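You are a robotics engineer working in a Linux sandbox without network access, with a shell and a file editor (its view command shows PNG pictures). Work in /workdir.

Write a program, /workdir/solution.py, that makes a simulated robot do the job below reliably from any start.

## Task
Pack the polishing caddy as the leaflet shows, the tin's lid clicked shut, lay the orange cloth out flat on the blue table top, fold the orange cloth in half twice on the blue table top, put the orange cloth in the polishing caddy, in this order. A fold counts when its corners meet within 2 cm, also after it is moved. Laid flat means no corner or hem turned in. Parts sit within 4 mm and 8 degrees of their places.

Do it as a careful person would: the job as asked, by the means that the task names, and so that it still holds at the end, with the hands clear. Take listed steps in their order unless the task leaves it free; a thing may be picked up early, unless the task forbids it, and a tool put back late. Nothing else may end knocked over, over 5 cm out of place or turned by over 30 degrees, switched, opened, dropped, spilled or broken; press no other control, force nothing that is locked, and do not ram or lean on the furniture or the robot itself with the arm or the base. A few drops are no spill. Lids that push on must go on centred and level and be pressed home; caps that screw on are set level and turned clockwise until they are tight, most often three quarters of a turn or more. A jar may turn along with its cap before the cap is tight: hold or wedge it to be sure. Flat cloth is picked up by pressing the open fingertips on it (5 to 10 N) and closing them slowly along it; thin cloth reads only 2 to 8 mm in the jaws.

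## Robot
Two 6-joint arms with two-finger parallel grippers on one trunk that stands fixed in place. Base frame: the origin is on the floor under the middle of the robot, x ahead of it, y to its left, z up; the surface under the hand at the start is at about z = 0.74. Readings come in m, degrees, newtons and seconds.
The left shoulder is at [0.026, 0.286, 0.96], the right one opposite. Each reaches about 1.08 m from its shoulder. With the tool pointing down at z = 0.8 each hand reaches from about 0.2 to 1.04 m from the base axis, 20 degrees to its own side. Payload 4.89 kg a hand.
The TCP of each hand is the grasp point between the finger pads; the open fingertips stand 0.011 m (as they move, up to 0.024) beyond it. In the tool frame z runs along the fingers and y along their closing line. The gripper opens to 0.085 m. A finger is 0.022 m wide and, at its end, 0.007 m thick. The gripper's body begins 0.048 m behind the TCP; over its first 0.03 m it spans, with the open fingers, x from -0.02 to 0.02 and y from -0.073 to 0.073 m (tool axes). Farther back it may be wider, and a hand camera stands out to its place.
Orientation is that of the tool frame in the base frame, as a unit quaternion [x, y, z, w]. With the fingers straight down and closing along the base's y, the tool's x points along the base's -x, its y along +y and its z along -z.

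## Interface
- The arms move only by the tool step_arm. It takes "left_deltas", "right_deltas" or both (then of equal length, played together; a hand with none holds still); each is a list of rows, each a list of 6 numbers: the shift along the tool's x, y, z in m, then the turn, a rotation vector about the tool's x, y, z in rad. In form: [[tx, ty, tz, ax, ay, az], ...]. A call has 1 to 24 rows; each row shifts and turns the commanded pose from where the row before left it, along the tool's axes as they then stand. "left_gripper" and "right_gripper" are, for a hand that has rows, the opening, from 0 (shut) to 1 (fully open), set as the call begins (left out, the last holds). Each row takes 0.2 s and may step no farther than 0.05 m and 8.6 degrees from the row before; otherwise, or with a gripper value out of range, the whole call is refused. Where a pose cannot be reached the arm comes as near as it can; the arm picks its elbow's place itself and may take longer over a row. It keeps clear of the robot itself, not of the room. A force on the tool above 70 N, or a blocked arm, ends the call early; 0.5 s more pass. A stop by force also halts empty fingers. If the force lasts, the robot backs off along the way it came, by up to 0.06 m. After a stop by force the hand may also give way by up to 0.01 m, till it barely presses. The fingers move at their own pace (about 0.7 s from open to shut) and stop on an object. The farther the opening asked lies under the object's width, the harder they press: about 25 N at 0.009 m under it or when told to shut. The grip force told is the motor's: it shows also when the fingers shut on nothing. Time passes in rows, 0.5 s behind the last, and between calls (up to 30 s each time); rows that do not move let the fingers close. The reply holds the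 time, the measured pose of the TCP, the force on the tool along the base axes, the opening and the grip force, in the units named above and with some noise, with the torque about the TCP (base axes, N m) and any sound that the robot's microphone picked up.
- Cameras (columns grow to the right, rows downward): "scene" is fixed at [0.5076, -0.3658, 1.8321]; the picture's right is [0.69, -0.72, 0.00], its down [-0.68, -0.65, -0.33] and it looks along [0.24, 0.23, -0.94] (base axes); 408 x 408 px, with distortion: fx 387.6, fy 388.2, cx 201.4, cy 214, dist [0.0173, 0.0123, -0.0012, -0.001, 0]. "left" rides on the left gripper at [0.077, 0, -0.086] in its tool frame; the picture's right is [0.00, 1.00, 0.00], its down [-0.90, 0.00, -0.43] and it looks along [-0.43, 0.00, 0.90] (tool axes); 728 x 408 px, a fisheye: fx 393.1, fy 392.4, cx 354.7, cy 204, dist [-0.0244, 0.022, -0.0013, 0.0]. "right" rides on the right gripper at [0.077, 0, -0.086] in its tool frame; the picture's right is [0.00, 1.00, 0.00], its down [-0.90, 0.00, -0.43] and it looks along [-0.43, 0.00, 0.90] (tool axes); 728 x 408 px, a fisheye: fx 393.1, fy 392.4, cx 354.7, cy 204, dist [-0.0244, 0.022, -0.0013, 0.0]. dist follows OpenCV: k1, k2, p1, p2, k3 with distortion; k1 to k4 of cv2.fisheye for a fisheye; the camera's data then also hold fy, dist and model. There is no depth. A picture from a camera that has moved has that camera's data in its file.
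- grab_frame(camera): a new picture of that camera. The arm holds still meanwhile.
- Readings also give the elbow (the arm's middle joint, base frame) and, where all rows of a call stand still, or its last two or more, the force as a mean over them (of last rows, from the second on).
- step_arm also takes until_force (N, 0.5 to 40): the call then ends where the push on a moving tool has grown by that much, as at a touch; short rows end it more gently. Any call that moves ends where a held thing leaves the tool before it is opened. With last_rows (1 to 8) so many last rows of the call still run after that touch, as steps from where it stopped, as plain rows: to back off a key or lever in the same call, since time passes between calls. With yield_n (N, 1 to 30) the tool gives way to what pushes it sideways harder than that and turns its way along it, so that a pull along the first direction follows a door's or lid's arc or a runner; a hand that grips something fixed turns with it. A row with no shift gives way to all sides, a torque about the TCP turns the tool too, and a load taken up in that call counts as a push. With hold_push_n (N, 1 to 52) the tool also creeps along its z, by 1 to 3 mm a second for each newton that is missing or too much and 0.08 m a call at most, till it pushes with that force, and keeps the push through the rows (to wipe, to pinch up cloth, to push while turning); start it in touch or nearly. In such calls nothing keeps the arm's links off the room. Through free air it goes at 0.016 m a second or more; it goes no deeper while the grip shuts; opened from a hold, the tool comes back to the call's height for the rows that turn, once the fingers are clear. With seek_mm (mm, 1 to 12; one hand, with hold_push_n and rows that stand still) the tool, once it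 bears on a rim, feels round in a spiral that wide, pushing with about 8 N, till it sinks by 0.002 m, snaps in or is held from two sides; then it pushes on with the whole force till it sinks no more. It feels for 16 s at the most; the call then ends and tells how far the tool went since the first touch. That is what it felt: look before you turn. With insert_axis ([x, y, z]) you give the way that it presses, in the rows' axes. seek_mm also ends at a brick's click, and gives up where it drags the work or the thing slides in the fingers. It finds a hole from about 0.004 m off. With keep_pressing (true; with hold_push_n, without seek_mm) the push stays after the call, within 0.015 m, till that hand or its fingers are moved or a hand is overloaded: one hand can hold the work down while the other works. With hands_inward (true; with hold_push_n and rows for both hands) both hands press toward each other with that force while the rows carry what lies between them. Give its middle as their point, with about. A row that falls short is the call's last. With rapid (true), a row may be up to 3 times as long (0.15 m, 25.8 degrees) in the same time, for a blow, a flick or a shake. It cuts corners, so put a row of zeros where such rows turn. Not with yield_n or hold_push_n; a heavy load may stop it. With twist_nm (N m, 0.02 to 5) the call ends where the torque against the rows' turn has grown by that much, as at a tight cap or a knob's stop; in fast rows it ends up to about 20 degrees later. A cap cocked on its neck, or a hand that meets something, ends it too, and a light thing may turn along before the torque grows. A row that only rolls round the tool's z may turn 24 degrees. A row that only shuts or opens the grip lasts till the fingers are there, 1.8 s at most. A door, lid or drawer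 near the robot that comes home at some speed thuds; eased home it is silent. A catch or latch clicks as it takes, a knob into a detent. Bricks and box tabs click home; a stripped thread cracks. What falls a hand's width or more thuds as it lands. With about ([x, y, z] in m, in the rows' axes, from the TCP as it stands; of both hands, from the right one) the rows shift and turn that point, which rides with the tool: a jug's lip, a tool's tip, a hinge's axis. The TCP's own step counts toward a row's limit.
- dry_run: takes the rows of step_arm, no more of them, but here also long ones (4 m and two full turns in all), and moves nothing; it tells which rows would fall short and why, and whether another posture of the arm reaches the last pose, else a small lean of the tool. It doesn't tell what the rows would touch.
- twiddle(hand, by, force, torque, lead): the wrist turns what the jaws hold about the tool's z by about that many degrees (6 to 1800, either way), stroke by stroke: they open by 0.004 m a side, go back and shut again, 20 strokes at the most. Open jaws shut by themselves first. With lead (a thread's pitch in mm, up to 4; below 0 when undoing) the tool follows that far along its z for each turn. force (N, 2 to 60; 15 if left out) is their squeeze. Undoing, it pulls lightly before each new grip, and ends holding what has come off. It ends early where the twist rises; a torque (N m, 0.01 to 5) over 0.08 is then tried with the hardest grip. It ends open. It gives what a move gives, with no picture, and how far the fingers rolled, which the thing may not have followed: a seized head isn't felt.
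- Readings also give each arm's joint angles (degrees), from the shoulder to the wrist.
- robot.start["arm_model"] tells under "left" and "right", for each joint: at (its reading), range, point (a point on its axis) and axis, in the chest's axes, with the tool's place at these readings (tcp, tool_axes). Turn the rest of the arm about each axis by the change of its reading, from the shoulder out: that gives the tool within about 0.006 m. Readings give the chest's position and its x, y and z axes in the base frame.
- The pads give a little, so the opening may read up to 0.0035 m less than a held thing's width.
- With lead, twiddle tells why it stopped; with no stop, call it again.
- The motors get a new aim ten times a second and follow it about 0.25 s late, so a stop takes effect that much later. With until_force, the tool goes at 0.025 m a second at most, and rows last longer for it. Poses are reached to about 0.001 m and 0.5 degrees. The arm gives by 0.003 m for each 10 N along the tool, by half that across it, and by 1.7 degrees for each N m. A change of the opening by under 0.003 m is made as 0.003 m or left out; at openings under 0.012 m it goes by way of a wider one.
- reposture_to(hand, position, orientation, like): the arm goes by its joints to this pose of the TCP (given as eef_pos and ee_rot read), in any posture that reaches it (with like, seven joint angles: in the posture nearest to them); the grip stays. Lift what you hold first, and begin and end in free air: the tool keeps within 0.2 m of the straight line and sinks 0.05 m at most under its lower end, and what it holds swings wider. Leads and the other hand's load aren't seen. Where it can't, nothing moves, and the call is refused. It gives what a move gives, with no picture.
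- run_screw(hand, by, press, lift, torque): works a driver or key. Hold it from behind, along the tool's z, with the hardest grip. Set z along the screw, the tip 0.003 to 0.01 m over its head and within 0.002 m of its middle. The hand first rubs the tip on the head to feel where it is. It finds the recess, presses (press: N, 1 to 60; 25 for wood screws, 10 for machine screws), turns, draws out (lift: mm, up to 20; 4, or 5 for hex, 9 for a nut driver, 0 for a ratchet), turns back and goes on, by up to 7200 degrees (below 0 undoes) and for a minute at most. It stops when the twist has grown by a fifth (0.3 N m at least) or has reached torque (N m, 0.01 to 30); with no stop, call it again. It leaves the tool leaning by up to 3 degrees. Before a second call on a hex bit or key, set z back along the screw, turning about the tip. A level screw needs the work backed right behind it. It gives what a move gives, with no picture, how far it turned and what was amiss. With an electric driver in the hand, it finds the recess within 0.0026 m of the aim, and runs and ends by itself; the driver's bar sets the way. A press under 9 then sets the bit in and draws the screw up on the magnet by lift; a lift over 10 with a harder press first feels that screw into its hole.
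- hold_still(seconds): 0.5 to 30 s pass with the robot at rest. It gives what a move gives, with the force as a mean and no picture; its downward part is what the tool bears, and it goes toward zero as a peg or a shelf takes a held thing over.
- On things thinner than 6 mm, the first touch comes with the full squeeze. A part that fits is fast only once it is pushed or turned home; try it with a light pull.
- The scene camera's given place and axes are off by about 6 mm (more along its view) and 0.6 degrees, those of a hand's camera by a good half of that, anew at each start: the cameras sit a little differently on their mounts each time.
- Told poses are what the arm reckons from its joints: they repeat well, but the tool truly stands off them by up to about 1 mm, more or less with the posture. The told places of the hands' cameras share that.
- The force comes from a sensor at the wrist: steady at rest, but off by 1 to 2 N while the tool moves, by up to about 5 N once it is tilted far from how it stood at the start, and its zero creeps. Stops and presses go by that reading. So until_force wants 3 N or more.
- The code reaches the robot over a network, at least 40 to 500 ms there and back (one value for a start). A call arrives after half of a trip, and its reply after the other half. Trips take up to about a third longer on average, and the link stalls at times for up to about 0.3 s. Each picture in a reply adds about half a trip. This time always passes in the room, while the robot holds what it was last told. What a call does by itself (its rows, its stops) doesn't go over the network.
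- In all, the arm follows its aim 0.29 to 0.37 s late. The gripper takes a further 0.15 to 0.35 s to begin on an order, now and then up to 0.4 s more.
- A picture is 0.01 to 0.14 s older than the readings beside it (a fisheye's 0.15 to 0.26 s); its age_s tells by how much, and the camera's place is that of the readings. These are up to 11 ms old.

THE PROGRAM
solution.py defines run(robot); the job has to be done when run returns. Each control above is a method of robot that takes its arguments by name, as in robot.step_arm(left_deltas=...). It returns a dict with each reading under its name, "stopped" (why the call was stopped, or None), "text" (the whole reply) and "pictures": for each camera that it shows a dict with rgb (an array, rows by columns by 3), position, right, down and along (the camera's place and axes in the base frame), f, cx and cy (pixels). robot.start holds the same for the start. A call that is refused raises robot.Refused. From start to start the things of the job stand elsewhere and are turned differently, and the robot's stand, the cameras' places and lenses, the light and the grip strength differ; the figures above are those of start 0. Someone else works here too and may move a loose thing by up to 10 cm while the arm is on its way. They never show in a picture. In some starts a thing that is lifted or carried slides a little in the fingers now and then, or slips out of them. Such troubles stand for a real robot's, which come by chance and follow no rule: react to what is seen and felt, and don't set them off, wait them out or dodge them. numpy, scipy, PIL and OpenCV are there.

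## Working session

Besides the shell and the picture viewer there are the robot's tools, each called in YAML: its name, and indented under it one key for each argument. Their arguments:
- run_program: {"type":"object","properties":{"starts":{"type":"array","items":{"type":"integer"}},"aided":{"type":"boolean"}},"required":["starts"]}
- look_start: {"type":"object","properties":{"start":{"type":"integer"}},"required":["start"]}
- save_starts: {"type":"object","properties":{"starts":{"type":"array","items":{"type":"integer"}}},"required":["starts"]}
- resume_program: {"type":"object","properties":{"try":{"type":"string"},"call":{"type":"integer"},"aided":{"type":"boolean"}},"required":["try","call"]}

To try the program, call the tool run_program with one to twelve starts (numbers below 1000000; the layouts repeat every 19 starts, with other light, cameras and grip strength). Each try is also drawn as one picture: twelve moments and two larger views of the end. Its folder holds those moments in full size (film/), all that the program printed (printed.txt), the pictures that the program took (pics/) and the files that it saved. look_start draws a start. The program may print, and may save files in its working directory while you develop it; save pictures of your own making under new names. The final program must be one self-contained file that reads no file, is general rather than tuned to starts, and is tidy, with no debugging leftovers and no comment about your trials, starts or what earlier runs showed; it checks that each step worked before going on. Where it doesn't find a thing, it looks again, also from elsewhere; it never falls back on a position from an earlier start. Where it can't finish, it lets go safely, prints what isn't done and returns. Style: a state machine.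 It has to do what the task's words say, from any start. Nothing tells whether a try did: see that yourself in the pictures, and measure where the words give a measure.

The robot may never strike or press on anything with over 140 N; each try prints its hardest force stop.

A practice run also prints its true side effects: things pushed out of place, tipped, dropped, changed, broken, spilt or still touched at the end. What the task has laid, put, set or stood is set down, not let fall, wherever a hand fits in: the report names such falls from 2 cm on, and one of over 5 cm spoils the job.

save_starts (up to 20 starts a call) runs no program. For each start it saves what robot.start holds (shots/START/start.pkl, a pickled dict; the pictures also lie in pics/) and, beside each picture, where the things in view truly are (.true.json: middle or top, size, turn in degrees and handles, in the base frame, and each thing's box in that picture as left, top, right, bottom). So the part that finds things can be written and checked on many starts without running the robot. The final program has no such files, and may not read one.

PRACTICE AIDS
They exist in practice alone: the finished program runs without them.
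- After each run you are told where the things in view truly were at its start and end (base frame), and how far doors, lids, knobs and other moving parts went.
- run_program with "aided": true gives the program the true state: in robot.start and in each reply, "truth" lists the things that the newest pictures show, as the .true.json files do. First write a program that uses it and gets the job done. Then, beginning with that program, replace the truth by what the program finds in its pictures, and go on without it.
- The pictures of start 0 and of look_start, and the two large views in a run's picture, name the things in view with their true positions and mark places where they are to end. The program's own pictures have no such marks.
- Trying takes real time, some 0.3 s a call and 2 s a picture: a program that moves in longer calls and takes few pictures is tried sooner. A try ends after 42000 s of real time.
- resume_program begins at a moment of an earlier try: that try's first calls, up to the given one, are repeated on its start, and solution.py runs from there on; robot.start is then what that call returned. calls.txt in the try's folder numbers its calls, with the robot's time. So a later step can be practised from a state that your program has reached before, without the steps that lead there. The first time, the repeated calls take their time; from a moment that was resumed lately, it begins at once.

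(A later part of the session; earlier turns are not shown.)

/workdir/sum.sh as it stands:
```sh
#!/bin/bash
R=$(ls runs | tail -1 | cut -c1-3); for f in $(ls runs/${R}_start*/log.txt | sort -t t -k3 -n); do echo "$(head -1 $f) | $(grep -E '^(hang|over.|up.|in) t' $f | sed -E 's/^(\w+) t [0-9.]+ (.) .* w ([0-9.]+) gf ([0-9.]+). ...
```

```bash
cd /workdir; ./sum.sh; grep -h DRY runs/*_start225/log.txt | tail -4
```

```text
0 ('S', 0.05, 0.015, 7, (0,)) | hangl 0.0024;hangr 0.0024;up1l 0.0028;up1r 0.0024;over1l 0.0028;over1r 0.0024;up2r 0.0036;over2r 0.0036; flat 0.97 top 0.756;fold1 0.52 top 0.756;fold2 0.29 top 0.786;
gap1 [5, -1, 4] [6, 4, 1] OFF right [0.6299, 0.0117, 0.7652] [0.6283, 0.0117, 0.7576] OFF right [0.6288, 0.0102, 0.9063] [0.63, 0.0117, 0.915] gap2 [0, -12, -1] [16, -14, 0] [5, -34, 1] [-11, -32, 0] 
1 ('S', 0.05, 0.015, 10, (0.07, 0.055, 0.04, 0.025, 0)) | hangl 0.0023;hangr 0.0023;up1l 0.0029;up1r 0.0023;over1l 0.0029;over1r 0.0023;up2r 0.0036;over2r 0.0036; flat 0.99 top 0.751;fold1 0.53 top 0.756;fold2 0.28 top 0.786;
gap1 [1, 1, 6] [10, 2, 1] OFF right [0.6301, 0.0093, 0.7588] [0.6278, 0.0089, 0.7523] OFF right [0.6287, 0.0083, 0.9068] [0.6302, 0.0093, 0.915] gap2 [-3, -12, 0] [21, -16, -2] [18, -33, -2] [-6, -29, 0] 
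2 ('S', 0.07, 0.015, 7, (0,)) | hangl 0.0024;hangr 0.0024;up1l 0.0024;up1r 0.0036;over1l 0.0024;over1r 0.0036;up2r 0.0032;over2r 0.0032; flat 0.97 top 0.756;fold1 0.5 top 0.765;fold2 0.29 top 0.776;
OFF right [0.6687, -0.1304, 0.7645] [0.6681, -0.131, 0.7576] OFF left [0.6661, 0.1441, 0.7655] [0.6654, 0.145, 0.7589] OFF left [0.666, 0.1441, 0.9143] [0.6662, 0.144, 0.9225] OFF right [0.6683, -0.1305, 0.9136] [0.6687, -0.1303, 0.9225] gap1 [2, -2, 1] [4, 3, 2] OFF right [0.6134, 0.0124, 0.7645] [0.612, 0.0113, 0.7556] OFF right [0.6126, 0.0111, 0.9049] [0.6135, 0.0124, 0.915] 
3 ('S', 0.07, 0.015, 10, (0.07, 0.055, 0.04, 0.025, 0)) | hangl 0.0024;hangr 0.0024;up1l 0.0116;up1r 0.0041;over1l 0.0116;over1r 0.0041;up2r 0.0037;over2r 0.0037; flat 0.99 top 0.751;fold1 0.51 top 0.765;fold2 0.25 top 0.788;
OFF left [0.6752, 0.1511, 0.7661] [0.6743, 0.151, 0.76] OFF left [0.6751, 0.1513, 0.9161] [0.6753, 0.151, 0.9225] gap1 [1, 7, 1] [-9, 12, -6] OFF right [0.6174, 0.0084, 0.7619] [0.6161, 0.007, 0.7542] OFF right [0.6173, 0.0075, 0.9066] [0.6176, 0.0084, 0.915] gap2 [-5, -23, 0] [-13, 11, -7] [-1, -7, -9] [7, -41, -2] 
4 ('S', 0.05, 0.045, 7, (0,)) | hangl 0.0024;hangr 0.0024; flat 0.96 top 0.756;
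SHORT right [0.6998, -0.1538, 0.8782] ['right hand out of reach, approached as far as the arm can: row 10 (row 10: joint 6 at its end (1 is at the sho SHORT left [0.6966, 0.1404, 0.8781] ['right hand out of reach, approached as far as the arm can: row 10 (row 10: joint 6 at its end (1 is at the shoul 
5 ('S', 0.05, 0.045, 10, (0.07, 0.055, 0.04, 0.025, 0)) | hangl 0.0023;hangr 0.0023; flat 1.0 top 0.751;
SHORT right [0.7007, -0.1557, 0.8779] ['right hand out of reach, approached as far as the arm can: row 10 (row 10: joint 6 at its end (1 is at the sho SHORT left [0.6988, 0.1432, 0.8771] ['right hand out of reach, approached as far as the arm can: row 10 (row 10: joint 6 at its end (1 is at the shoul 
6 ('S', 0.07, 0.045, 7, (0,)) | hangl 0.0024;hangr 0.0024; flat 0.97 top 0.756;
SHORT right [0.6989, -0.1528, 0.8783] ['right hand out of reach, approached as far as the arm can: row 10 (row 10: joint 6 at its end (1 is at the sho SHORT left [0.6951, 0.141, 0.8762] ['right hand out of reach, approached as far as the arm can: row 10 (row 10: joint 6 at its end (1 is at the should 
7 ('S', 0.07, 0.045, 10, (0.07, 0.055, 0.04, 0.025, 0)) | hangl 0.0023;hangr 0.0023; flat 1.0 top 0.751;
SHORT right [0.7002, -0.1546, 0.8764] ['right hand out of reach, approached as far as the arm can: row 10 (row 10: joint 6 at its end (1 is at the sho SHORT left [0.699, 0.1433, 0.8754] ['right hand out of reach, approached as far as the arm can: row 10 (row 10: joint 6 at its end (1 is at the should 
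8 ('E', 0.015) | hangl 0.0025;hangr 0.0025; flat 0.97 top 0.756;
SHORT right [0.7593, -0.1669, 0.8801] ['right hand out of reach, approached as far as the arm can: row 11 (row 11: joint 6 at its end (1 is at the sho SHORT left [0.7631, 0.1565, 0.8763] ['right hand out of reach, approached as far as the arm can: row 11 (row 11: joint 6 at its end (1 is at the shoul 
9 ('E', 0.04) | hangl 0.0024;hangr 0.0024; flat 0.97 top 0.756;
SHORT right [0.759, -0.1575, 0.8786] ['right hand out of reach, approached as far as the arm can: row 10 (row 10: joint 6 at its end (1 is at the shou SHORT left [0.76, 0.1453, 0.8778] ['right hand out of reach, approached as far as the arm can: row 10 (row 10: joint 6 at its end (1 is at the shoulde 
10 ('E', 0.06) | hangl 0.0024;hangr 0.0024; flat 0.97 top 0.756;
SHORT right [0.759, -0.1487, 0.8788] ['right hand out of reach, approached as far as the arm can: row 10 (row 10: joint 6 at its end (1 is at the shou SHORT left [0.7589, 0.1378, 0.8772] ['right hand out of reach, approached as far as the arm can: row 10 (row 10: joint 6 at its end (1 is at the shoul 
11 ('E', 0.075) | hangl 0.0024;hangr 0.0024; flat 0.96 top 0.76;
SHORT right [0.7497, -0.1282, 0.8787] ['right hand out of reach, approached as far as the arm can: row 10 (row 10: joint 6 at its end (1 is at the sho SHORT left [0.7564, 0.1316, 0.8772] ['right hand out of reach, approached as far as the arm can: row 10 (row 10: joint 6 at its end (1 is at the shoul 
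```

```bash
cd /workdir; ls; cat dev/lib1.py
```

```text
dev
mk.py
mont.py
pics
runs
shots
show.sh
solution.py
start0
sum.sh
tmp
tools_sheet.py
tools_tab.py
import numpy as np, pickle, time
from scipy.spatial.transform import Rotation as Rot
DOWN=np.array([[-1.,0,0],[0,1,0],[0,0,-1]]); Z=np.array([0,0,1.]); TAB=0.74
_f=open('log.txt','w')
def log(*a):
    print(*[np.round(x,4).tolist() if isinstance(x,np.ndarray) else (round(x,4) if isinstance(x,float) else x) for x in a],file=_f,flush=True)
def Rz(d): return Rot.from_euler('z',d,degrees=True).as_matrix()
def lean(tilt,tdir):
    a=np.radians(tdir); return Rot.from_rotvec(np.array([np.sin(a),-np.cos(a),0])*np.radians(tilt)).as_matrix()
def ori(yaw=0,tilt=0,tdir=0): return lean(tilt,tdir)@Rz(yaw)@DOWN
def unit(v): v=np.array(v,float); return v/np.linalg.norm(v)
def flat(v): return np.array([v[0],v[1],0.])
def at(v,z): return np.array([v[0],v[1],z],float)
def hdg(v): return np.degrees(np.arctan2(v[1],v[0]))
def wrap(a,m=360): return (a+m/2)%m-m/2
def tipext(w):
    s=-0.094+w/2/0.057
    return 0.0245-0.057*(0.9956-np.sqrt(1-s*s))
def things(r):
    return {x['name']+('_top' if 'top' in x else ''):x for x in (r.get('truth') or [])}
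class B:
    def __init__(s,robot):
        s.r=robot; s.last=robot.start; s.n=0
        s.cmd={h:s.pose(h) for h in('left','right')}
    def pose(s,h):
        return np.array(s.last[h+'_eef_pos']),Rot.from_quat(s.last[h+'_ee_rot']).as_matrix()
    def F(s,h): return np.array(s.last[h+'_ft_force'])
    def w(s,h): return s.last[h+'_width']
    def rows(s,p,R,poses):
        out=[]
        for q,Q in poses:
            out.append([*map(float,R.T@(q-p)),*map(float,Rot.from_matrix(R.T@Q).as_rotvec())]); p,R=q,Q
        return out
    def play(s,paths,grip=None,**kw):
        n=len(next(iter(paths.values())))
        for i in range(0,n,24):
            a={h+'_deltas':s.rows(*s.cmd[h],P[i:i+24]) for h,P in paths.items()}
            if grip is not None:
                for h in paths: a[h+'_gripper']=float(np.clip((grip[h] if isinstance(grip,dict) else grip)/0.085,0,1))
            s.last=s.r.step_arm(**a,**kw)
            for h,P in paths.items():
                s.cmd[h]=P[i:i+24][-1]
                p,R=s.pose(h)
                if 'out of reach' in s.last['text']: s.cmd[h]=(p,R); log('SHORT',h,p,[x[:150] for x in s.notes()])
                elif s.last['stopped'] or 'hold_push_n' in kw:
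                    q=s.cmd[h][0]; z=R[:,2]; give=max(0,-s.F(h)@z)*0.0003
                    s.cmd[h]=(p+z*give,R) if s.last['stopped'] else (q+z*((p-q)@z+give),s.cmd[h][1])
                elif np.linalg.norm(p-s.cmd[h][0])>0.006: log('OFF',h,p,s.cmd[h][0]); s.cmd[h]=(p,R)
            if s.last['stopped']: log('STOP',s.last['stopped'][:110]); break
        return s.last
    def notes(s): return [l[:200] for l in s.last['text'].split('\n') if not l.startswith(('left_','right_','clock','chest')) and 'joints allow' not in l]
    def lines(s,tg,step=0.04,ang=8,start=None):
        start=start or s.cmd; n=1
        tg={h:(np.array(p,float),start[h][1] if R is None else R) for h,(p,R) in tg.items()}
        for h,(p,R) in tg.items():
            p0,R0=start[h]
            n=max(n,int(np.ceil(np.linalg.norm(p-p0)/step)),int(np.ceil(np.degrees(Rot.from_matrix(R0.T@R).magnitude())/ang)))
        out={}
        for h,(p,R) in tg.items():
            p0,R0=start[h]; rv=Rot.from_matrix(R0.T@R).as_rotvec()
            out[h]=[(p0+(p-p0)*k/n,R0@Rot.from_rotvec(rv*k/n).as_matrix()) for k in range(1,n+1)]
        return out
    def via(s,tgs,step=0.04,ang=8,**kw):
        paths={h:[] for h in tgs[0]}; st=s.cmd
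        for tg in tgs:
            L=s.lines(tg,step,ang,st); st={h:L[h][-1] for h in L}
            for h in L: paths[h]+=L[h]
        return s.play(paths,**kw)
    def move(s,tg,**kw): return s.via([tg],**kw)
    def go(s,h,p,R=None,**kw): return s.move({h:(p,R)},**kw)
    def stay(s,hs,n=1,**kw): return s.play({h:[s.cmd[h]]*n for h in hs},**kw)
    def st(s,hs,tag=''):
        L=s.last
        for h in hs: log(tag,'t',L['clock'],h[0],L[h+'_eef_pos'],'F',L[h+'_ft_force'],'w',L[h+'_width'],'gf',L[h+'_finger_force'],*s.notes())
    def pic(s,cam,tag=''):
        r=s.r.grab_frame(camera=cam)
        from PIL import Image
        Image.fromarray(r['pictures'][cam]['rgb']).save(f'p{s.n:02d}_{tag}_{cam[0]}.png')
        d=dict(r['pictures'][cam]); d['truth']=things(r); d['reading']={k:v for k,v in s.last.items() if k not in('pictures','truth','text')}
        pickle.dump(d,open(f'p{s.n:02d}_{tag}_{cam[0]}.pkl','wb')); s.n+=1
        return r
    def cl(s,tag='',cam=None):
        r=s.pic(cam,tag) if cam else s.last
        c=things(r).get('orange cloth')
        if c: log(tag,'own',c['own_corners'],'open',c['lies_open'],'top',c['top_z'],{k:v for k,v in c.items() if k not in('own_corners','lies_open','top_z','name','box','corners','centre')})
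        return np.array(c['own_corners']) if c else None
def watch(target,az,dist=0.22,el=35):
    R=ori(az,(90-el)-25.5,az)
    al=np.array([np.cos(np.radians(az))*np.cos(np.radians(el)),np.sin(np.radians(az))*np.cos(np.radians(el)),-np.sin(np.radians(el))])
    return np.array(target)-al*dist-R@[0.077,0,-0.086],R
LR=('left','right')
```

```bash
cd /workdir; cat dev/cl4.py; cat dev/e5.py; cat mk.py sum.sh show.sh mont.py tools_tab.py; ls runs
```

```text
def yaw_for(cd,near): return near+wrap(hdg(cd)-90-near,180)
def pinch(b,sites,w,d,layers,force=6,steps=(0,)):
    """sites: h->(edge point, inward normal, yaw hint)"""
    hs=list(sites); roll=np.degrees((layers-0.5)*0.0013/(w+0.007)); P={}
    for h,(p,n,near) in sites.items():
        R=ori(yaw_for(n,near),roll,hdg(n)); tip=at(p+n*(d-w/2),TAB+layers*0.0007)
        P[h]=(tip-R[:,2]*tipext(w),R)
    b.via([{h:(p+Z*0.09,R) for h,(p,R) in P.items()},{h:(p+Z*0.006,R) for h,(p,R) in P.items()}],grip=w)
    b.stay(hs,4,hold_push_n=force); b.st(hs,'press')
    prev=w
    for g in steps:
        b.play({h:[(b.cmd[h][0]+Z*(tipext(g)-tipext(prev))/2,b.cmd[h][1])] for h in hs},grip=g); prev=g
    b.stay(hs,2); b.st(hs,'shut')
    return {h:(at(b.cmd[h][0]+b.cmd[h][1][:,2]*0.0245,TAB+0.002),ori(yaw_for(sites[h][1],sites[h][2]))) for h in hs}
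def tcp(tip,R): return (tip-R[:,2]*0.0245,R)
def release(b,hs,back,w=0.03):
    P={}
    for h in hs:
        p,R=b.cmd[h]; y=R[:,1]*np.sign(R[:,1]@back)
        P[h]=[(p+y*w/2*(k+1)/3,R) for k in range(3)]+[(p+y*w/2,R)]*2
    b.play(P,grip=w)
    b.via([{h:(b.cmd[h][0]-back*0.03+Z*0.02,None) for h in hs},{h:(b.cmd[h][0]-back*0.04+Z*0.08,None) for h in hs}],step=0.015)
def fold(b,G,ends,tilt,top,hend,turn=0):
    way=[]
    for t in np.linspace(0,1,21)[1:]:
        W={}
        for h,(tip0,R0) in G.items():
            tip1=ends[h]; n=unit(flat(tip1-tip0))
            tip=tip0+(at(tip1,TAB+hend)-tip0)*t+Z*top*np.sin(np.pi*t**0.85)
            W[h]=tcp(tip,lean(tilt*np.clip(t*1.6-0.4,0,1),hdg(-n))@Rz(turn*t)@R0)
        way.append(W)
    b.via(way,step=0.03)
def look(b,c,tag):
    b.move({'left':([c[0]-0.02,c[1]+0.03,0.93],ori(0)),'right':watch([c[0],c[1],0.75],90,0.36,25)},grip=0.085)
    b.pic('right',tag); return b.cl(tag,'left')
def lay_flat(b,T,front,y0,off=0.015):
    C=np.array(T['orange cloth']['own_corners'])
    A,D=C[0],C[3]; u=unit(flat(D-A)); v=unit(flat(C[1]-A)); d=0.032
    G=pinch(b,{'right':(A+u*off,v,0),'left':(D-u*off,v,-180)},0.04,d,1)
    mid=(G['left'][0]+G['right'][0])/2; turn=90-hdg(u); L=0.308-d
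    def pose(c,a,tl=0): return {h:tcp(c+Rz(a)@flat(G[h][0]-mid),lean(tl,0)@Rz(a)@G[h][1]) for h in LR}
    xe=front+0.04+d; hang=np.array([xe+L+0.03,y0,TAB+L+0.03]); c1=at(mid+v*0.08,TAB+0.30)
    b.via([pose(mid+Z*0.04,0),pose(c1,0)]+[pose(c1+(hang-c1)*t,turn*t,28*t) for t in np.linspace(0,1,13)[1:]],step=0.03); b.st(LR,'hang')
    b.via([pose(np.array([xe+0.03*h/L+h*h/L,y0,TAB+0.008+h]),turn,28) for h in np.linspace(L,0,18)],step=0.035)
    release(b,LR,np.array([1.,0,0]))
    return look(b,[front+0.2,y0],'flat')
def lay(b,G,mid,end,m,L,tilt,turn=0,drag=0.04,h0=0.012):
    def pose(c,tl): return {h:tcp(c+Rz(turn)@flat(G[h][0]-mid),lean(tl,hdg(m))@Rz(turn)@G[h][1]) for h in G}
    b.via([pose(end+m*(L+drag+0.02)+Z*(L+0.035),0)],step=0.02)
    b.stay(list(G),3)
    b.via([pose(end+m*(L+drag)+Z*(L+0.004),0)]+[pose(end+m*(drag*(h/L)**3+h*h/L)+Z*(h0+h*(1-h0/L)),tilt*(1-h/L)) for h in np.linspace(L,0,14)[1:]],step=0.02)
def gaps(tag,C): log(tag,*[np.round((C[i]-C[j])*1000).astype(int).tolist() for i,j in(((1,0),(2,3)) if tag[-1]=='1' else ((1,0),(2,3),(0,3),(1,2)))])
def press(b,pts,wipe=None):
    hs=list(pts)
    b.via([{h:tcp(at(p,TAB+0.06),b.cmd[h][1]) for h,p in pts.items()},{h:tcp(at(p,TAB+0.006),b.cmd[h][1]) for h,p in pts.items()}],grip=0.004,step=0.02)
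    if wipe is not None: b.move({h:(b.cmd[h][0]+wipe-Z*0.002,None) for h in hs},step=0.006)
    b.stay(hs,10,hold_push_n=12)
    b.move({h:(b.cmd[h][0]+Z*0.06,None) for h in hs},step=0.02)
VAR=[('S',w1,ins,f2,st) for (w1,ins) in((0.05,0.015),(0.07,0.015),(0.05,0.045),(0.07,0.045)) for f2,st in((7,(0,)),(10,(0.07,0.055,0.04,0.025,0)))]+[('E',0.015),('E',0.04),('E',0.06),('E',0.075)]
def run(robot):
    b=B(robot); k=KEYS[round(float(robot.start['pictures']['scene']['position'].sum()),4)]
    V=VAR[k]; log(k,V); T=things(robot.start); front=T['blue table top_top']['top'][0]-0.39; y0=0.01
    C=lay_flat(b,T,front,y0,0.015 if V[0]=='S' and k%2 else 0.05)
    if np.linalg.norm(C[1]-C[2])<0.27 or np.linalg.norm(C[0]-C[2])<0.39: return
    e=unit(flat(C[2]-C[1])); n=unit(flat(C[0]-C[1]+C[3]-C[2])); d=0.032
    b.move({'right':([front+0.25,y0-0.2,0.9],ori(-90)),'left':([front+0.25,y0+0.15,0.9],ori(-90))})
    if V[0]=='E':
        o=V[1]
        G=pinch(b,{'right':(C[1]+e*o,n,90),'left':(C[2]-e*o,n,-90)},0.04,d,1); C=b.cl('shut1')
        fold(b,G,{'right':C[0]+e*o-n*(d-0.008),'left':C[3]-e*o-n*(d-0.008)},20,0.10,0.012); b.st(LR,'over1')
        release(b,LR,-n); gaps('gap1',b.cl('x'))
        b.last=robot.hold_still(seconds=10); C=b.cl('x'); gaps('gapwait1',C)
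        P={'right':C[0]+e*o-n*0.04,'left':C[3]-e*o-n*0.04}
        b.move({'right':(b.cmd['right'][0],ori(90)),'left':(b.cmd['left'][0],ori(-90))})
        press(b,P,n*0.028); C=b.cl('x'); gaps('gapiron1',C)
        look(b,[front+0.11,y0],'fold1')
        for h,p in(('right',[0.58,-0.2,0.85]),('left',[0.66,0.2,0.85])): b.go(h,p,ori(0))
        for gap,tl,yl,yr in((0.12,0,180,0),(0.15,0,180,0),(0.10,15,180,0),(0.10,25,180,0)):
            tg={'left':tcp(np.array([0.55+gap,0,0.80]),ori(-179,tl,180)),'right':tcp(np.array([0.55,0,0.80]),ori(0,tl,0))}
            L=b.lines(tg,1,30); log('DRY',gap,tl,robot.dry_run(**{h+'_deltas':b.rows(*b.cmd[h],L[h]) for h in LR})['text'][:170])
        return
    _,w1,ins,f2,st=V
    G=pinch(b,{'right':((C[0]+C[1])/2+e*ins,n,90 if ins>0.03 else -90),'left':((C[2]+C[3])/2-e*ins,n,-90)},w1,w1/2,0.5,force=7); b.cl('shut1')
    mid=(G['left'][0]+G['right'][0])/2; L=0.156-w1/2
    b.via([{h:tcp(G[h][0]+Z*(L+0.035),G[h][1]) for h in LR}],step=0.02); b.st(LR,'up1'); b.cl('up1','scene')
    lay(b,G,mid,np.array([front+0.09,y0,TAB]),-n,L,30); b.st(LR,'over1'); b.cl('over1')
    release(b,LR,-n)
    C=look(b,[front+0.13,y0],'fold1'); gaps('gap1',C)
    if max(np.linalg.norm(C[0]-C[1]),np.linalg.norm(C[2]-C[3]))>0.06: return
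    e=unit(flat(C[3]+C[2]-C[1]-C[0])); far=np.cross(e,Z); p=C.mean(0)-far*0.07; w=0.085
    b.move({'right':([front+0.15,y0-0.05,0.93],ori(0)),'left':watch(p+Z*0.05,-90,0.45,25)})
    G=pinch(b,{'right':(p,e,0)},w,w/2,0.5,force=f2,steps=st); b.cl('shut2','left'); L=0.156-w/2; tip,R=G['right']
    b.go('right',*tcp(tip+Z*(L+0.035),R),step=0.02); b.st(['right'],'up2'); b.cl('up2','left'); b.pic('right','up2')
    lay(b,G,tip,at(tip,TAB)-e*0.08,e,L,30,h0=0.015); b.st(['right'],'over2'); b.cl('over2')
    release(b,['right'],e)
    C=look(b,[front+0.13,y0-0.03],'fold2'); gaps('gap2',C)
import sys,pickle
S=[16,35,54,73,92,111,130,149,168,187,206,225]
K={round(float(pickle.load(open(f'shots/{s}/start.pkl','rb'))['pictures']['scene']['position'].sum()),4):i for i,s in enumerate(S)}
assert len(K)==12
open('solution.py','w').write(''.join(open(f).read() for f in sys.argv[1:])+f'\nKEYS={K}\n')
#!/bin/bash
R=$(ls runs | tail -1 | cut -c1-3); for f in $(ls runs/${R}_start*/log.txt | sort -t t -k3 -n); do echo "$(head -1 $f) | $(grep -E '^(hang|over.|up.|in) t' $f | sed -E 's/^(\w+) t [0-9.]+ (.) .* w ([0-9.]+) gf ([0-9.]+).*/\1\2 \3/' | tr '\n' ';') $(grep -E '^(flat|fold1|fold2|end) own' $f | sed -E 's/ own .*open//; s/ \{\}//' | tr '\n' ';')"; grep -E '^(gap|STOP|OFF|SHORT)' $f | head -7 | cut -c1-150 | tr '\n' ' '; echo; done
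#!/bin/bash
# show.sh RUNNO regex
for d in $(ls -d runs/$1_start* | sort -t t -k3 -n); do echo "## $d $(head -1 $d/log.txt)"; grep -E "$2" $d/log.txt | cut -c1-${3:-200}; done
import sys,numpy as np,cv2
from PIL import Image
def mont(files,out,cols=2,scale=1.0,gamma=1.0):
    ims=[]
    for f in files:
        im=np.array(Image.open(f).convert('RGB')) if isinstance(f,str) else f
        im=(255*(im/255.)**gamma).astype(np.uint8)
        if scale!=1: im=cv2.resize(im,None,fx=scale,fy=scale,interpolation=cv2.INTER_CUBIC if scale>1 else cv2.INTER_AREA)
        if isinstance(f,str): cv2.putText(im,f.split('/')[-1][:-4],(4,14),0,0.5,(255,0,255),1)
        ims.append(im)
    H=max(i.shape[0] for i in ims);W=max(i.shape[1] for i in ims)
    ims=[np.pad(i,((0,H-i.shape[0]),(0,W-i.shape[1]),(0,0))) for i in ims]
    while len(ims)%cols: ims.append(np.zeros_like(ims[0]))
    Image.fromarray(np.vstack([np.hstack(ims[i:i+cols]) for i in range(0,len(ims),cols)])).save(out)
if __name__=='__main__':
    mont(sys.argv[4:],'tmp/m.png',int(sys.argv[1]),float(sys.argv[2]),float(sys.argv[3]))
import pickle, numpy as np, json
def truth(s):
    T={}
    for c in ['scene','left','right']:
        for t in json.load(open(f'shots/{s}/pics/000_{c}.true.json'))['things']:
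            T[t['name']+('_top' if 'top' in t else '')]=t
    return T
if __name__=='__main__':
  for s in range(19):
    T=truth(s)
    f=lambda n:('%.2f,%.2f'%tuple(T[n]['centre'][:2]) if n in T else '--')
    c=np.array(T['orange cloth']['own_corners'])
    print(s,'tab',T['blue table top_top']['top'][:2],T['blue table top_top']['yaw'],'cad',f('polishing caddy'),T['polishing caddy']['yaw'],'leaf',f('caddy leaflet'),T.get('caddy leaflet',{}).get('yaw'),'|',*[f(n) for n in ['wax tin','wax tin lid','polish bottle','tire shine bottle','glass cleaner bottle']],'| cl',c[0,:2],(c[1:,:2]-c[0,:2]).round(3).tolist(),T['orange cloth']['lies_open'], [k for k in T if k not in ('wax tin','wax tin lid','polish bottle','tire shine bottle','glass cleaner bottle','polishing caddy','polishing caddy_top','caddy leaflet','orange cloth','blue table top_top')])
002_start1
003_start0
004_start10
004_start16
004_start18
004_start3
006_start111
006_start130
006_start149
006_start16
006_start168
006_start187
006_start206
006_start225
006_start35
006_start54
006_start73
006_start92
007_start111
007_start130
007_start149
007_start16
007_start168
007_start187
007_start206
007_start225
007_start35
007_start54
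007_start73
007_start92
008_start111
008_start130
008_start149
008_start16
008_start168
008_start187
008_start206
008_start225
008_start35
008_start54
008_start73
008_start92
```

```bash
cd /workdir; ls runs/008_start16/; cat runs/008_start16/log.txt | cut -c1-330; python3 mont.py 2 0.9 1.0 runs/008_start16/p*fold1_r.png runs/008_start16/p*fold1_l.png runs/008_start16/p*shut2_l.png runs/008_start16/p*up2_l.png runs/008_start16/p*fold2_r.png runs/008_start16/p*fold2_l.png
```

```text
calls.txt
film
film.png
log.txt
p00_flat_r.pkl
p00_flat_r.png
p01_flat_l.pkl
p01_flat_l.png
p02_up1_s.pkl
p02_up1_s.png
p03_fold1_r.pkl
p03_fold1_r.png
p04_fold1_l.pkl
p04_fold1_l.png
p05_shut2_l.pkl
p05_shut2_l.png
p06_up2_l.pkl
p06_up2_l.png
p07_up2_r.pkl
p07_up2_r.png
p08_fold2_r.pkl
p08_fold2_r.png
p09_fold2_l.pkl
p09_fold2_l.png
pics
printed.txt
solution.py
0 ('S', 0.05, 0.015, 7, (0,))
press t 8.8 r [0.5711, 0.1245, 0.7635] F [-1.6, 0.3, 6.4] w 0.0405 gf 1.0
press t 8.8 l [0.7781, 0.1371, 0.7633] F [-0.9, -0.3, 5.7] w 0.0405 gf 0.2
shut t 12.2 r [0.5719, 0.1242, 0.7656] F [0.2, -0.3, 9.2] w 0.0024 gf 33.1
shut t 12.2 l [0.7786, 0.136, 0.7652] F [0.2, -1.8, 7.8] w 0.0024 gf 33.2
hang t 18.1 l [0.8365, 0.1128, 1.0663] F [-2.5, 0.8, -0.5] w 0.0024 gf 33.0
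hang t 18.1 r [0.836, -0.0946, 1.0663] F [0.4, 0.1, -1.5] w 0.0024 gf 33.1
flat own [[0.516, -0.142, 0.741], [0.824, -0.148, 0.744], [0.822, 0.169, 0.741], [0.507, 0.152, 0.741]] open 0.97 top 0.756 {}
press t 42.4 r [0.6704, -0.1305, 0.7625] F [-1.1, -1.4, 9.9] w 0.0508 gf 2.0
press t 42.4 l [0.6645, 0.1443, 0.7621] F [-1.2, 0.5, 8.6] w 0.0508 gf 1.3
shut t 45.8 r [0.6704, -0.1305, 0.7661] F [-2.2, -0.2, 11.7] w 0.0048 gf 3.4
shut t 45.8 l [0.6646, 0.1441, 0.7657] F [0.4, -0.4, 10.2] w 0.0028 gf 4.8
shut1 own [[0.533, -0.153, 0.741], [0.807, -0.15, 0.746], [0.805, 0.171, 0.741], [0.524, 0.162, 0.741]] open 0.9 top 0.759 {}
up1 t 48.6 l [0.6645, 0.145, 0.931] F [-0.1, 0.2, 0.0] w 0.0028 gf 4.7
up1 t 48.6 r [0.6694, -0.131, 0.9303] F [-0.6, 0.0, -0.4] w 0.0024 gf 33.2
up1 own [[0.679, -0.15, 0.764], [0.681, -0.151, 0.767], [0.66, 0.166, 0.763], [0.659, 0.163, 0.762]] open 0.1 top 0.922 {}
over1 t 57.9 l [0.5448, 0.1466, 0.7723] F [-2.5, 0.3, 0.1] w 0.0028 gf 4.6
over1 t 57.9 r [0.55, -0.1286, 0.7716] F [0.5, 0.4, -0.8] w 0.0024 gf 32.8
over1 own [[0.697, -0.146, 0.741], [0.701, -0.147, 0.746], [0.699, 0.173, 0.742], [0.693, 0.169, 0.741]] open 0.52 top 0.764 {}
fold1 own [[0.697, -0.146, 0.741], [0.702, -0.147, 0.745], [0.7, 0.173, 0.742], [0.694, 0.169, 0.741]] open 0.52 top 0.756 {}
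gap1 [5, -1, 4] [6, 4, 1]
press t 77.2 r [0.6277, 0.0104, 0.753] F [-1.7, -1.5, 7.3] w 0.0855 gf 0.4
OFF right [0.6299, 0.0117, 0.7652] [0.6283, 0.0117, 0.7576]
shut t 80.6 r [0.6303, 0.0098, 0.7663] F [0.9, -4.4, 19.6] w 0.0036 gf 32.9
shut2 own [[0.702, -0.104, 0.741], [0.707, -0.104, 0.744], [0.712, 0.13, 0.741], [0.701, 0.137, 0.741]] open 0.38 top 0.783 {}
OFF right [0.6288, 0.0102, 0.9063] [0.63, 0.0117, 0.915]
up2 t 83.9 r [0.6288, 0.0102, 0.9063] F [0.0, 0.2, -0.8] w 0.0036 gf 33.3
up2 own [[0.687, -0.008, 0.763], [0.683, -0.015, 0.761], [0.704, 0.009, 0.756], [0.689, 0.012, 0.741]] open 0.09 top 0.914 {}
over2 t 93.8 r [0.6314, -0.0809, 0.777] F [-0.9, -0.2, 0.5] w 0.0036 gf 32.1
over2 own [[0.698, 0.035, 0.742], [0.698, 0.023, 0.741], [0.709, 0.055, 0.741], [0.693, 0.068, 0.741]] open 0.27 top 0.785 {}
fold2 own [[0.698, 0.035, 0.742], [0.698, 0.023, 0.741], [0.709, 0.055, 0.741], [0.693, 0.069, 0.741]] open 0.29 top 0.786 {}
gap2 [0, -12, -1] [16, -14, 0] [5, -34, 1] [-11, -32, 0]
```

View /workdir/tmp/m.png

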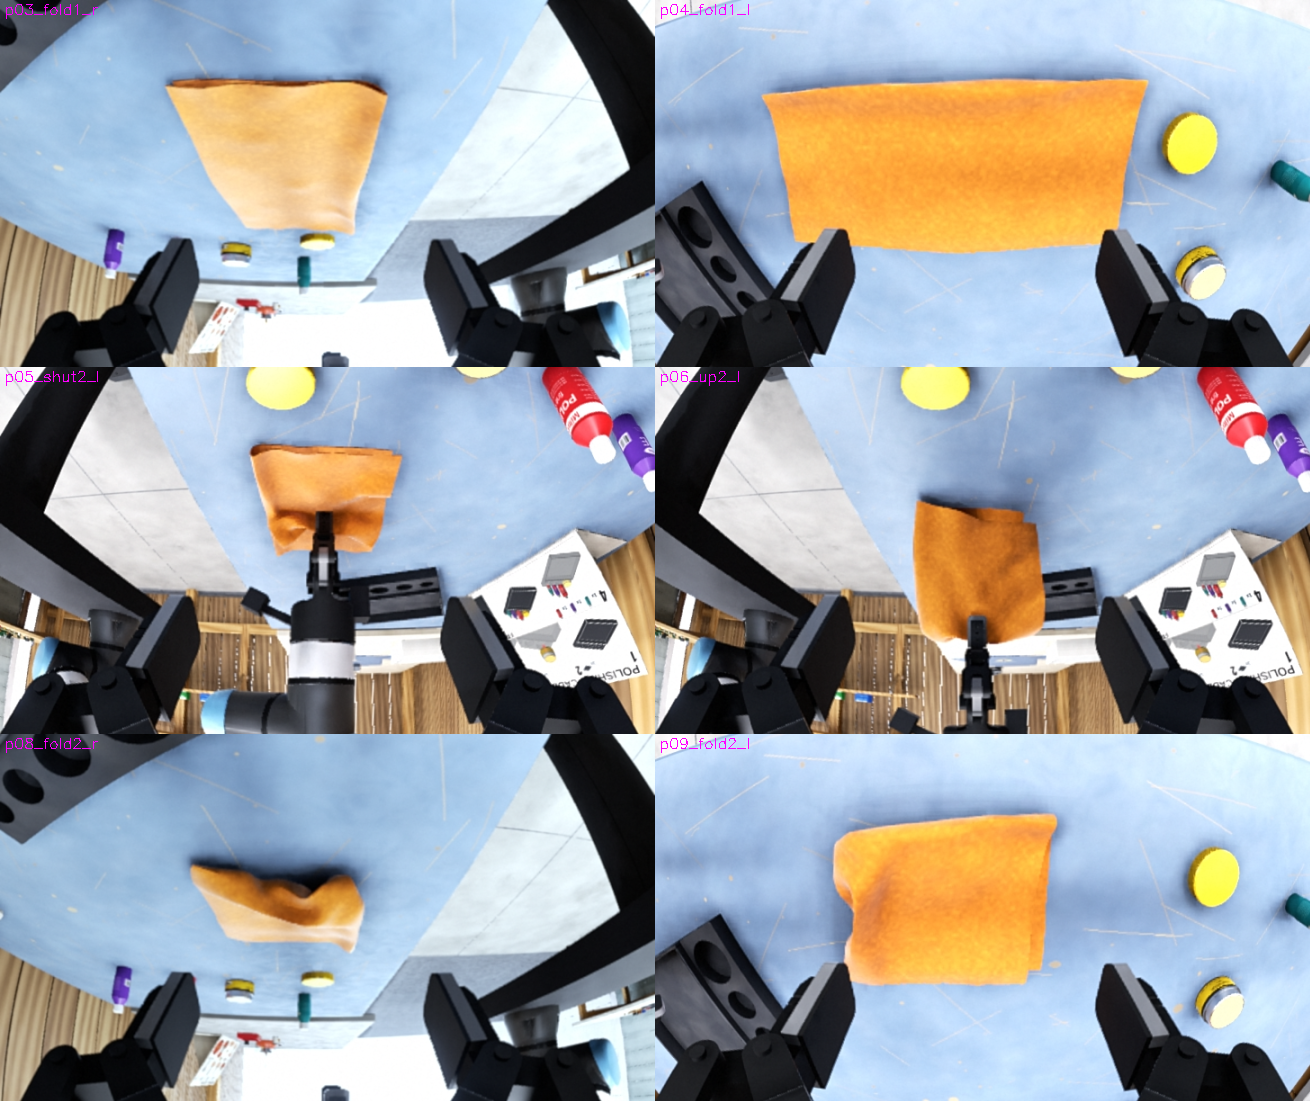

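```bash
cd /workdir; for s in 35 54 73; do echo "## $s"; grep -E '^([0-9]|fold1|gap|shut2|up2|over2|fold2|press t 7|shut t 8)' runs/008_start$s/log.txt | cut -c1-200; done; python3 mont.py 3 0.6 1.0 runs/008_start35/p*up2_l.png runs/008_start35/p*fold2_r.png runs/008_start35/p*fold2_l.png runs/008_start54/p*up2_l.png runs/008_start54/p*fold2_r.png runs/008_start54/p*fold2_l.png runs/008_start73/p*up2_l.png runs/008_start73/p*fold2_r.png runs/008_start73/p*fold2_l.png
```

```text
## 35
1 ('S', 0.05, 0.015, 10, (0.07, 0.055, 0.04, 0.025, 0))
fold1 own [[0.698, -0.15, 0.741], [0.699, -0.149, 0.747], [0.702, 0.169, 0.742], [0.692, 0.167, 0.741]] open 0.53 top 0.756 {}
gap1 [1, 1, 6] [10, 2, 1]
press t 79.5 r [0.6286, 0.0091, 0.7529] F [-3.2, -0.6, 11.2] w 0.0855 gf 1.2
shut2 own [[0.701, -0.109, 0.741], [0.703, -0.107, 0.746], [0.71, 0.13, 0.741], [0.698, 0.135, 0.741]] open 0.4 top 0.784 {}
up2 t 94.7 r [0.6287, 0.0083, 0.9068] F [-0.2, 0.5, -0.4] w 0.0036 gf 36.0
up2 own [[0.692, -0.013, 0.764], [0.69, -0.014, 0.764], [0.698, 0.022, 0.755], [0.679, 0.021, 0.743]] open 0.09 top 0.918 {}
over2 t 104.8 r [0.6324, -0.0838, 0.777] F [-0.4, 0.3, 0.5] w 0.0036 gf 35.8
over2 own [[0.708, 0.031, 0.741], [0.705, 0.019, 0.741], [0.711, 0.048, 0.741], [0.69, 0.063, 0.743]] open 0.27 top 0.788 {}
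fold2 own [[0.708, 0.031, 0.741], [0.705, 0.019, 0.741], [0.711, 0.048, 0.741], [0.69, 0.064, 0.743]] open 0.28 top 0.786 {}
gap2 [-3, -12, 0] [21, -16, -2] [18, -33, -2] [-6, -29, 0]
## 54
2 ('S', 0.07, 0.015, 7, (0,))
fold1 own [[0.681, -0.146, 0.741], [0.683, -0.148, 0.742], [0.684, 0.171, 0.743], [0.68, 0.168, 0.741]] open 0.5 top 0.765 {}
gap1 [2, -2, 1] [4, 3, 2]
press t 73.4 r [0.6118, 0.0119, 0.7516] F [-1.5, -0.6, 9.1] w 0.0856 gf 2.2
shut2 own [[0.69, -0.095, 0.741], [0.694, -0.092, 0.743], [0.682, 0.142, 0.743], [0.679, 0.139, 0.741]] open 0.37 top 0.783 {}
up2 t 79.6 r [0.6126, 0.0111, 0.9049] F [0.1, -0.1, -0.5] w 0.0032 gf 41.9
up2 own [[0.675, -0.006, 0.762], [0.673, -0.007, 0.761], [0.672, 0.036, 0.748], [0.65, 0.042, 0.741]] open 0.09 top 0.912 {}
over2 t 88.8 r [0.6137, -0.0798, 0.7765] F [-0.7, 1.1, 0.3] w 0.0032 gf 42.0
over2 own [[0.693, 0.036, 0.742], [0.686, 0.033, 0.741], [0.678, 0.064, 0.741], [0.664, 0.071, 0.741]] open 0.27 top 0.783 {}
fold2 own [[0.693, 0.036, 0.742], [0.686, 0.033, 0.741], [0.678, 0.064, 0.741], [0.664, 0.071, 0.741]] open 0.29 top 0.776 {}
gap2 [-7, -3, -1] [14, -7, 0] [29, -35, 1] [8, -31, 0]
## 73
3 ('S', 0.07, 0.015, 10, (0.07, 0.055, 0.04, 0.025, 0))
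press t 7.7 r [0.5358, 0.1227, 0.764] F [0.2, -0.5, 0.9] w 0.0401 gf 0.0
press t 7.7 l [0.8145, 0.1408, 0.7636] F [-1.5, 0.5, 6.5] w 0.0405 gf 0.9
fold1 own [[0.678, -0.158, 0.744], [0.679, -0.151, 0.745], [0.689, 0.168, 0.746], [0.698, 0.156, 0.752]] open 0.51 top 0.765 {}
gap1 [1, 7, 1] [-9, 12, -6]
shut2 own [[0.68, -0.123, 0.744], [0.682, -0.109, 0.745], [0.69, 0.134, 0.745], [0.699, 0.123, 0.751]] open 0.38 top 0.782 {}
up2 t 80.5 r [0.6173, 0.0075, 0.9066] F [0.4, 0.0, -0.2] w 0.0037 gf 25.7
up2 own [[0.673, -0.032, 0.753], [0.672, -0.03, 0.767], [0.671, 0.033, 0.751], [0.678, 0.039, 0.76]] open 0.1 top 0.913 {}
over2 t 88.3 r [0.6127, -0.0845, 0.7775] F [-0.2, -1.1, 1.2] w 0.0037 gf 25.6
over2 own [[0.691, 0.037, 0.741], [0.686, 0.014, 0.741], [0.679, 0.055, 0.743], [0.692, 0.044, 0.75]] open 0.24 top 0.786 {}
fold2 own [[0.691, 0.037, 0.741], [0.686, 0.014, 0.741], [0.679, 0.055, 0.743], [0.692, 0.044, 0.75]] open 0.25 top 0.788 {}
gap2 [-5, -23, 0] [-13, 11, -7] [-1, -7, -9] [7, -41, -2]
```

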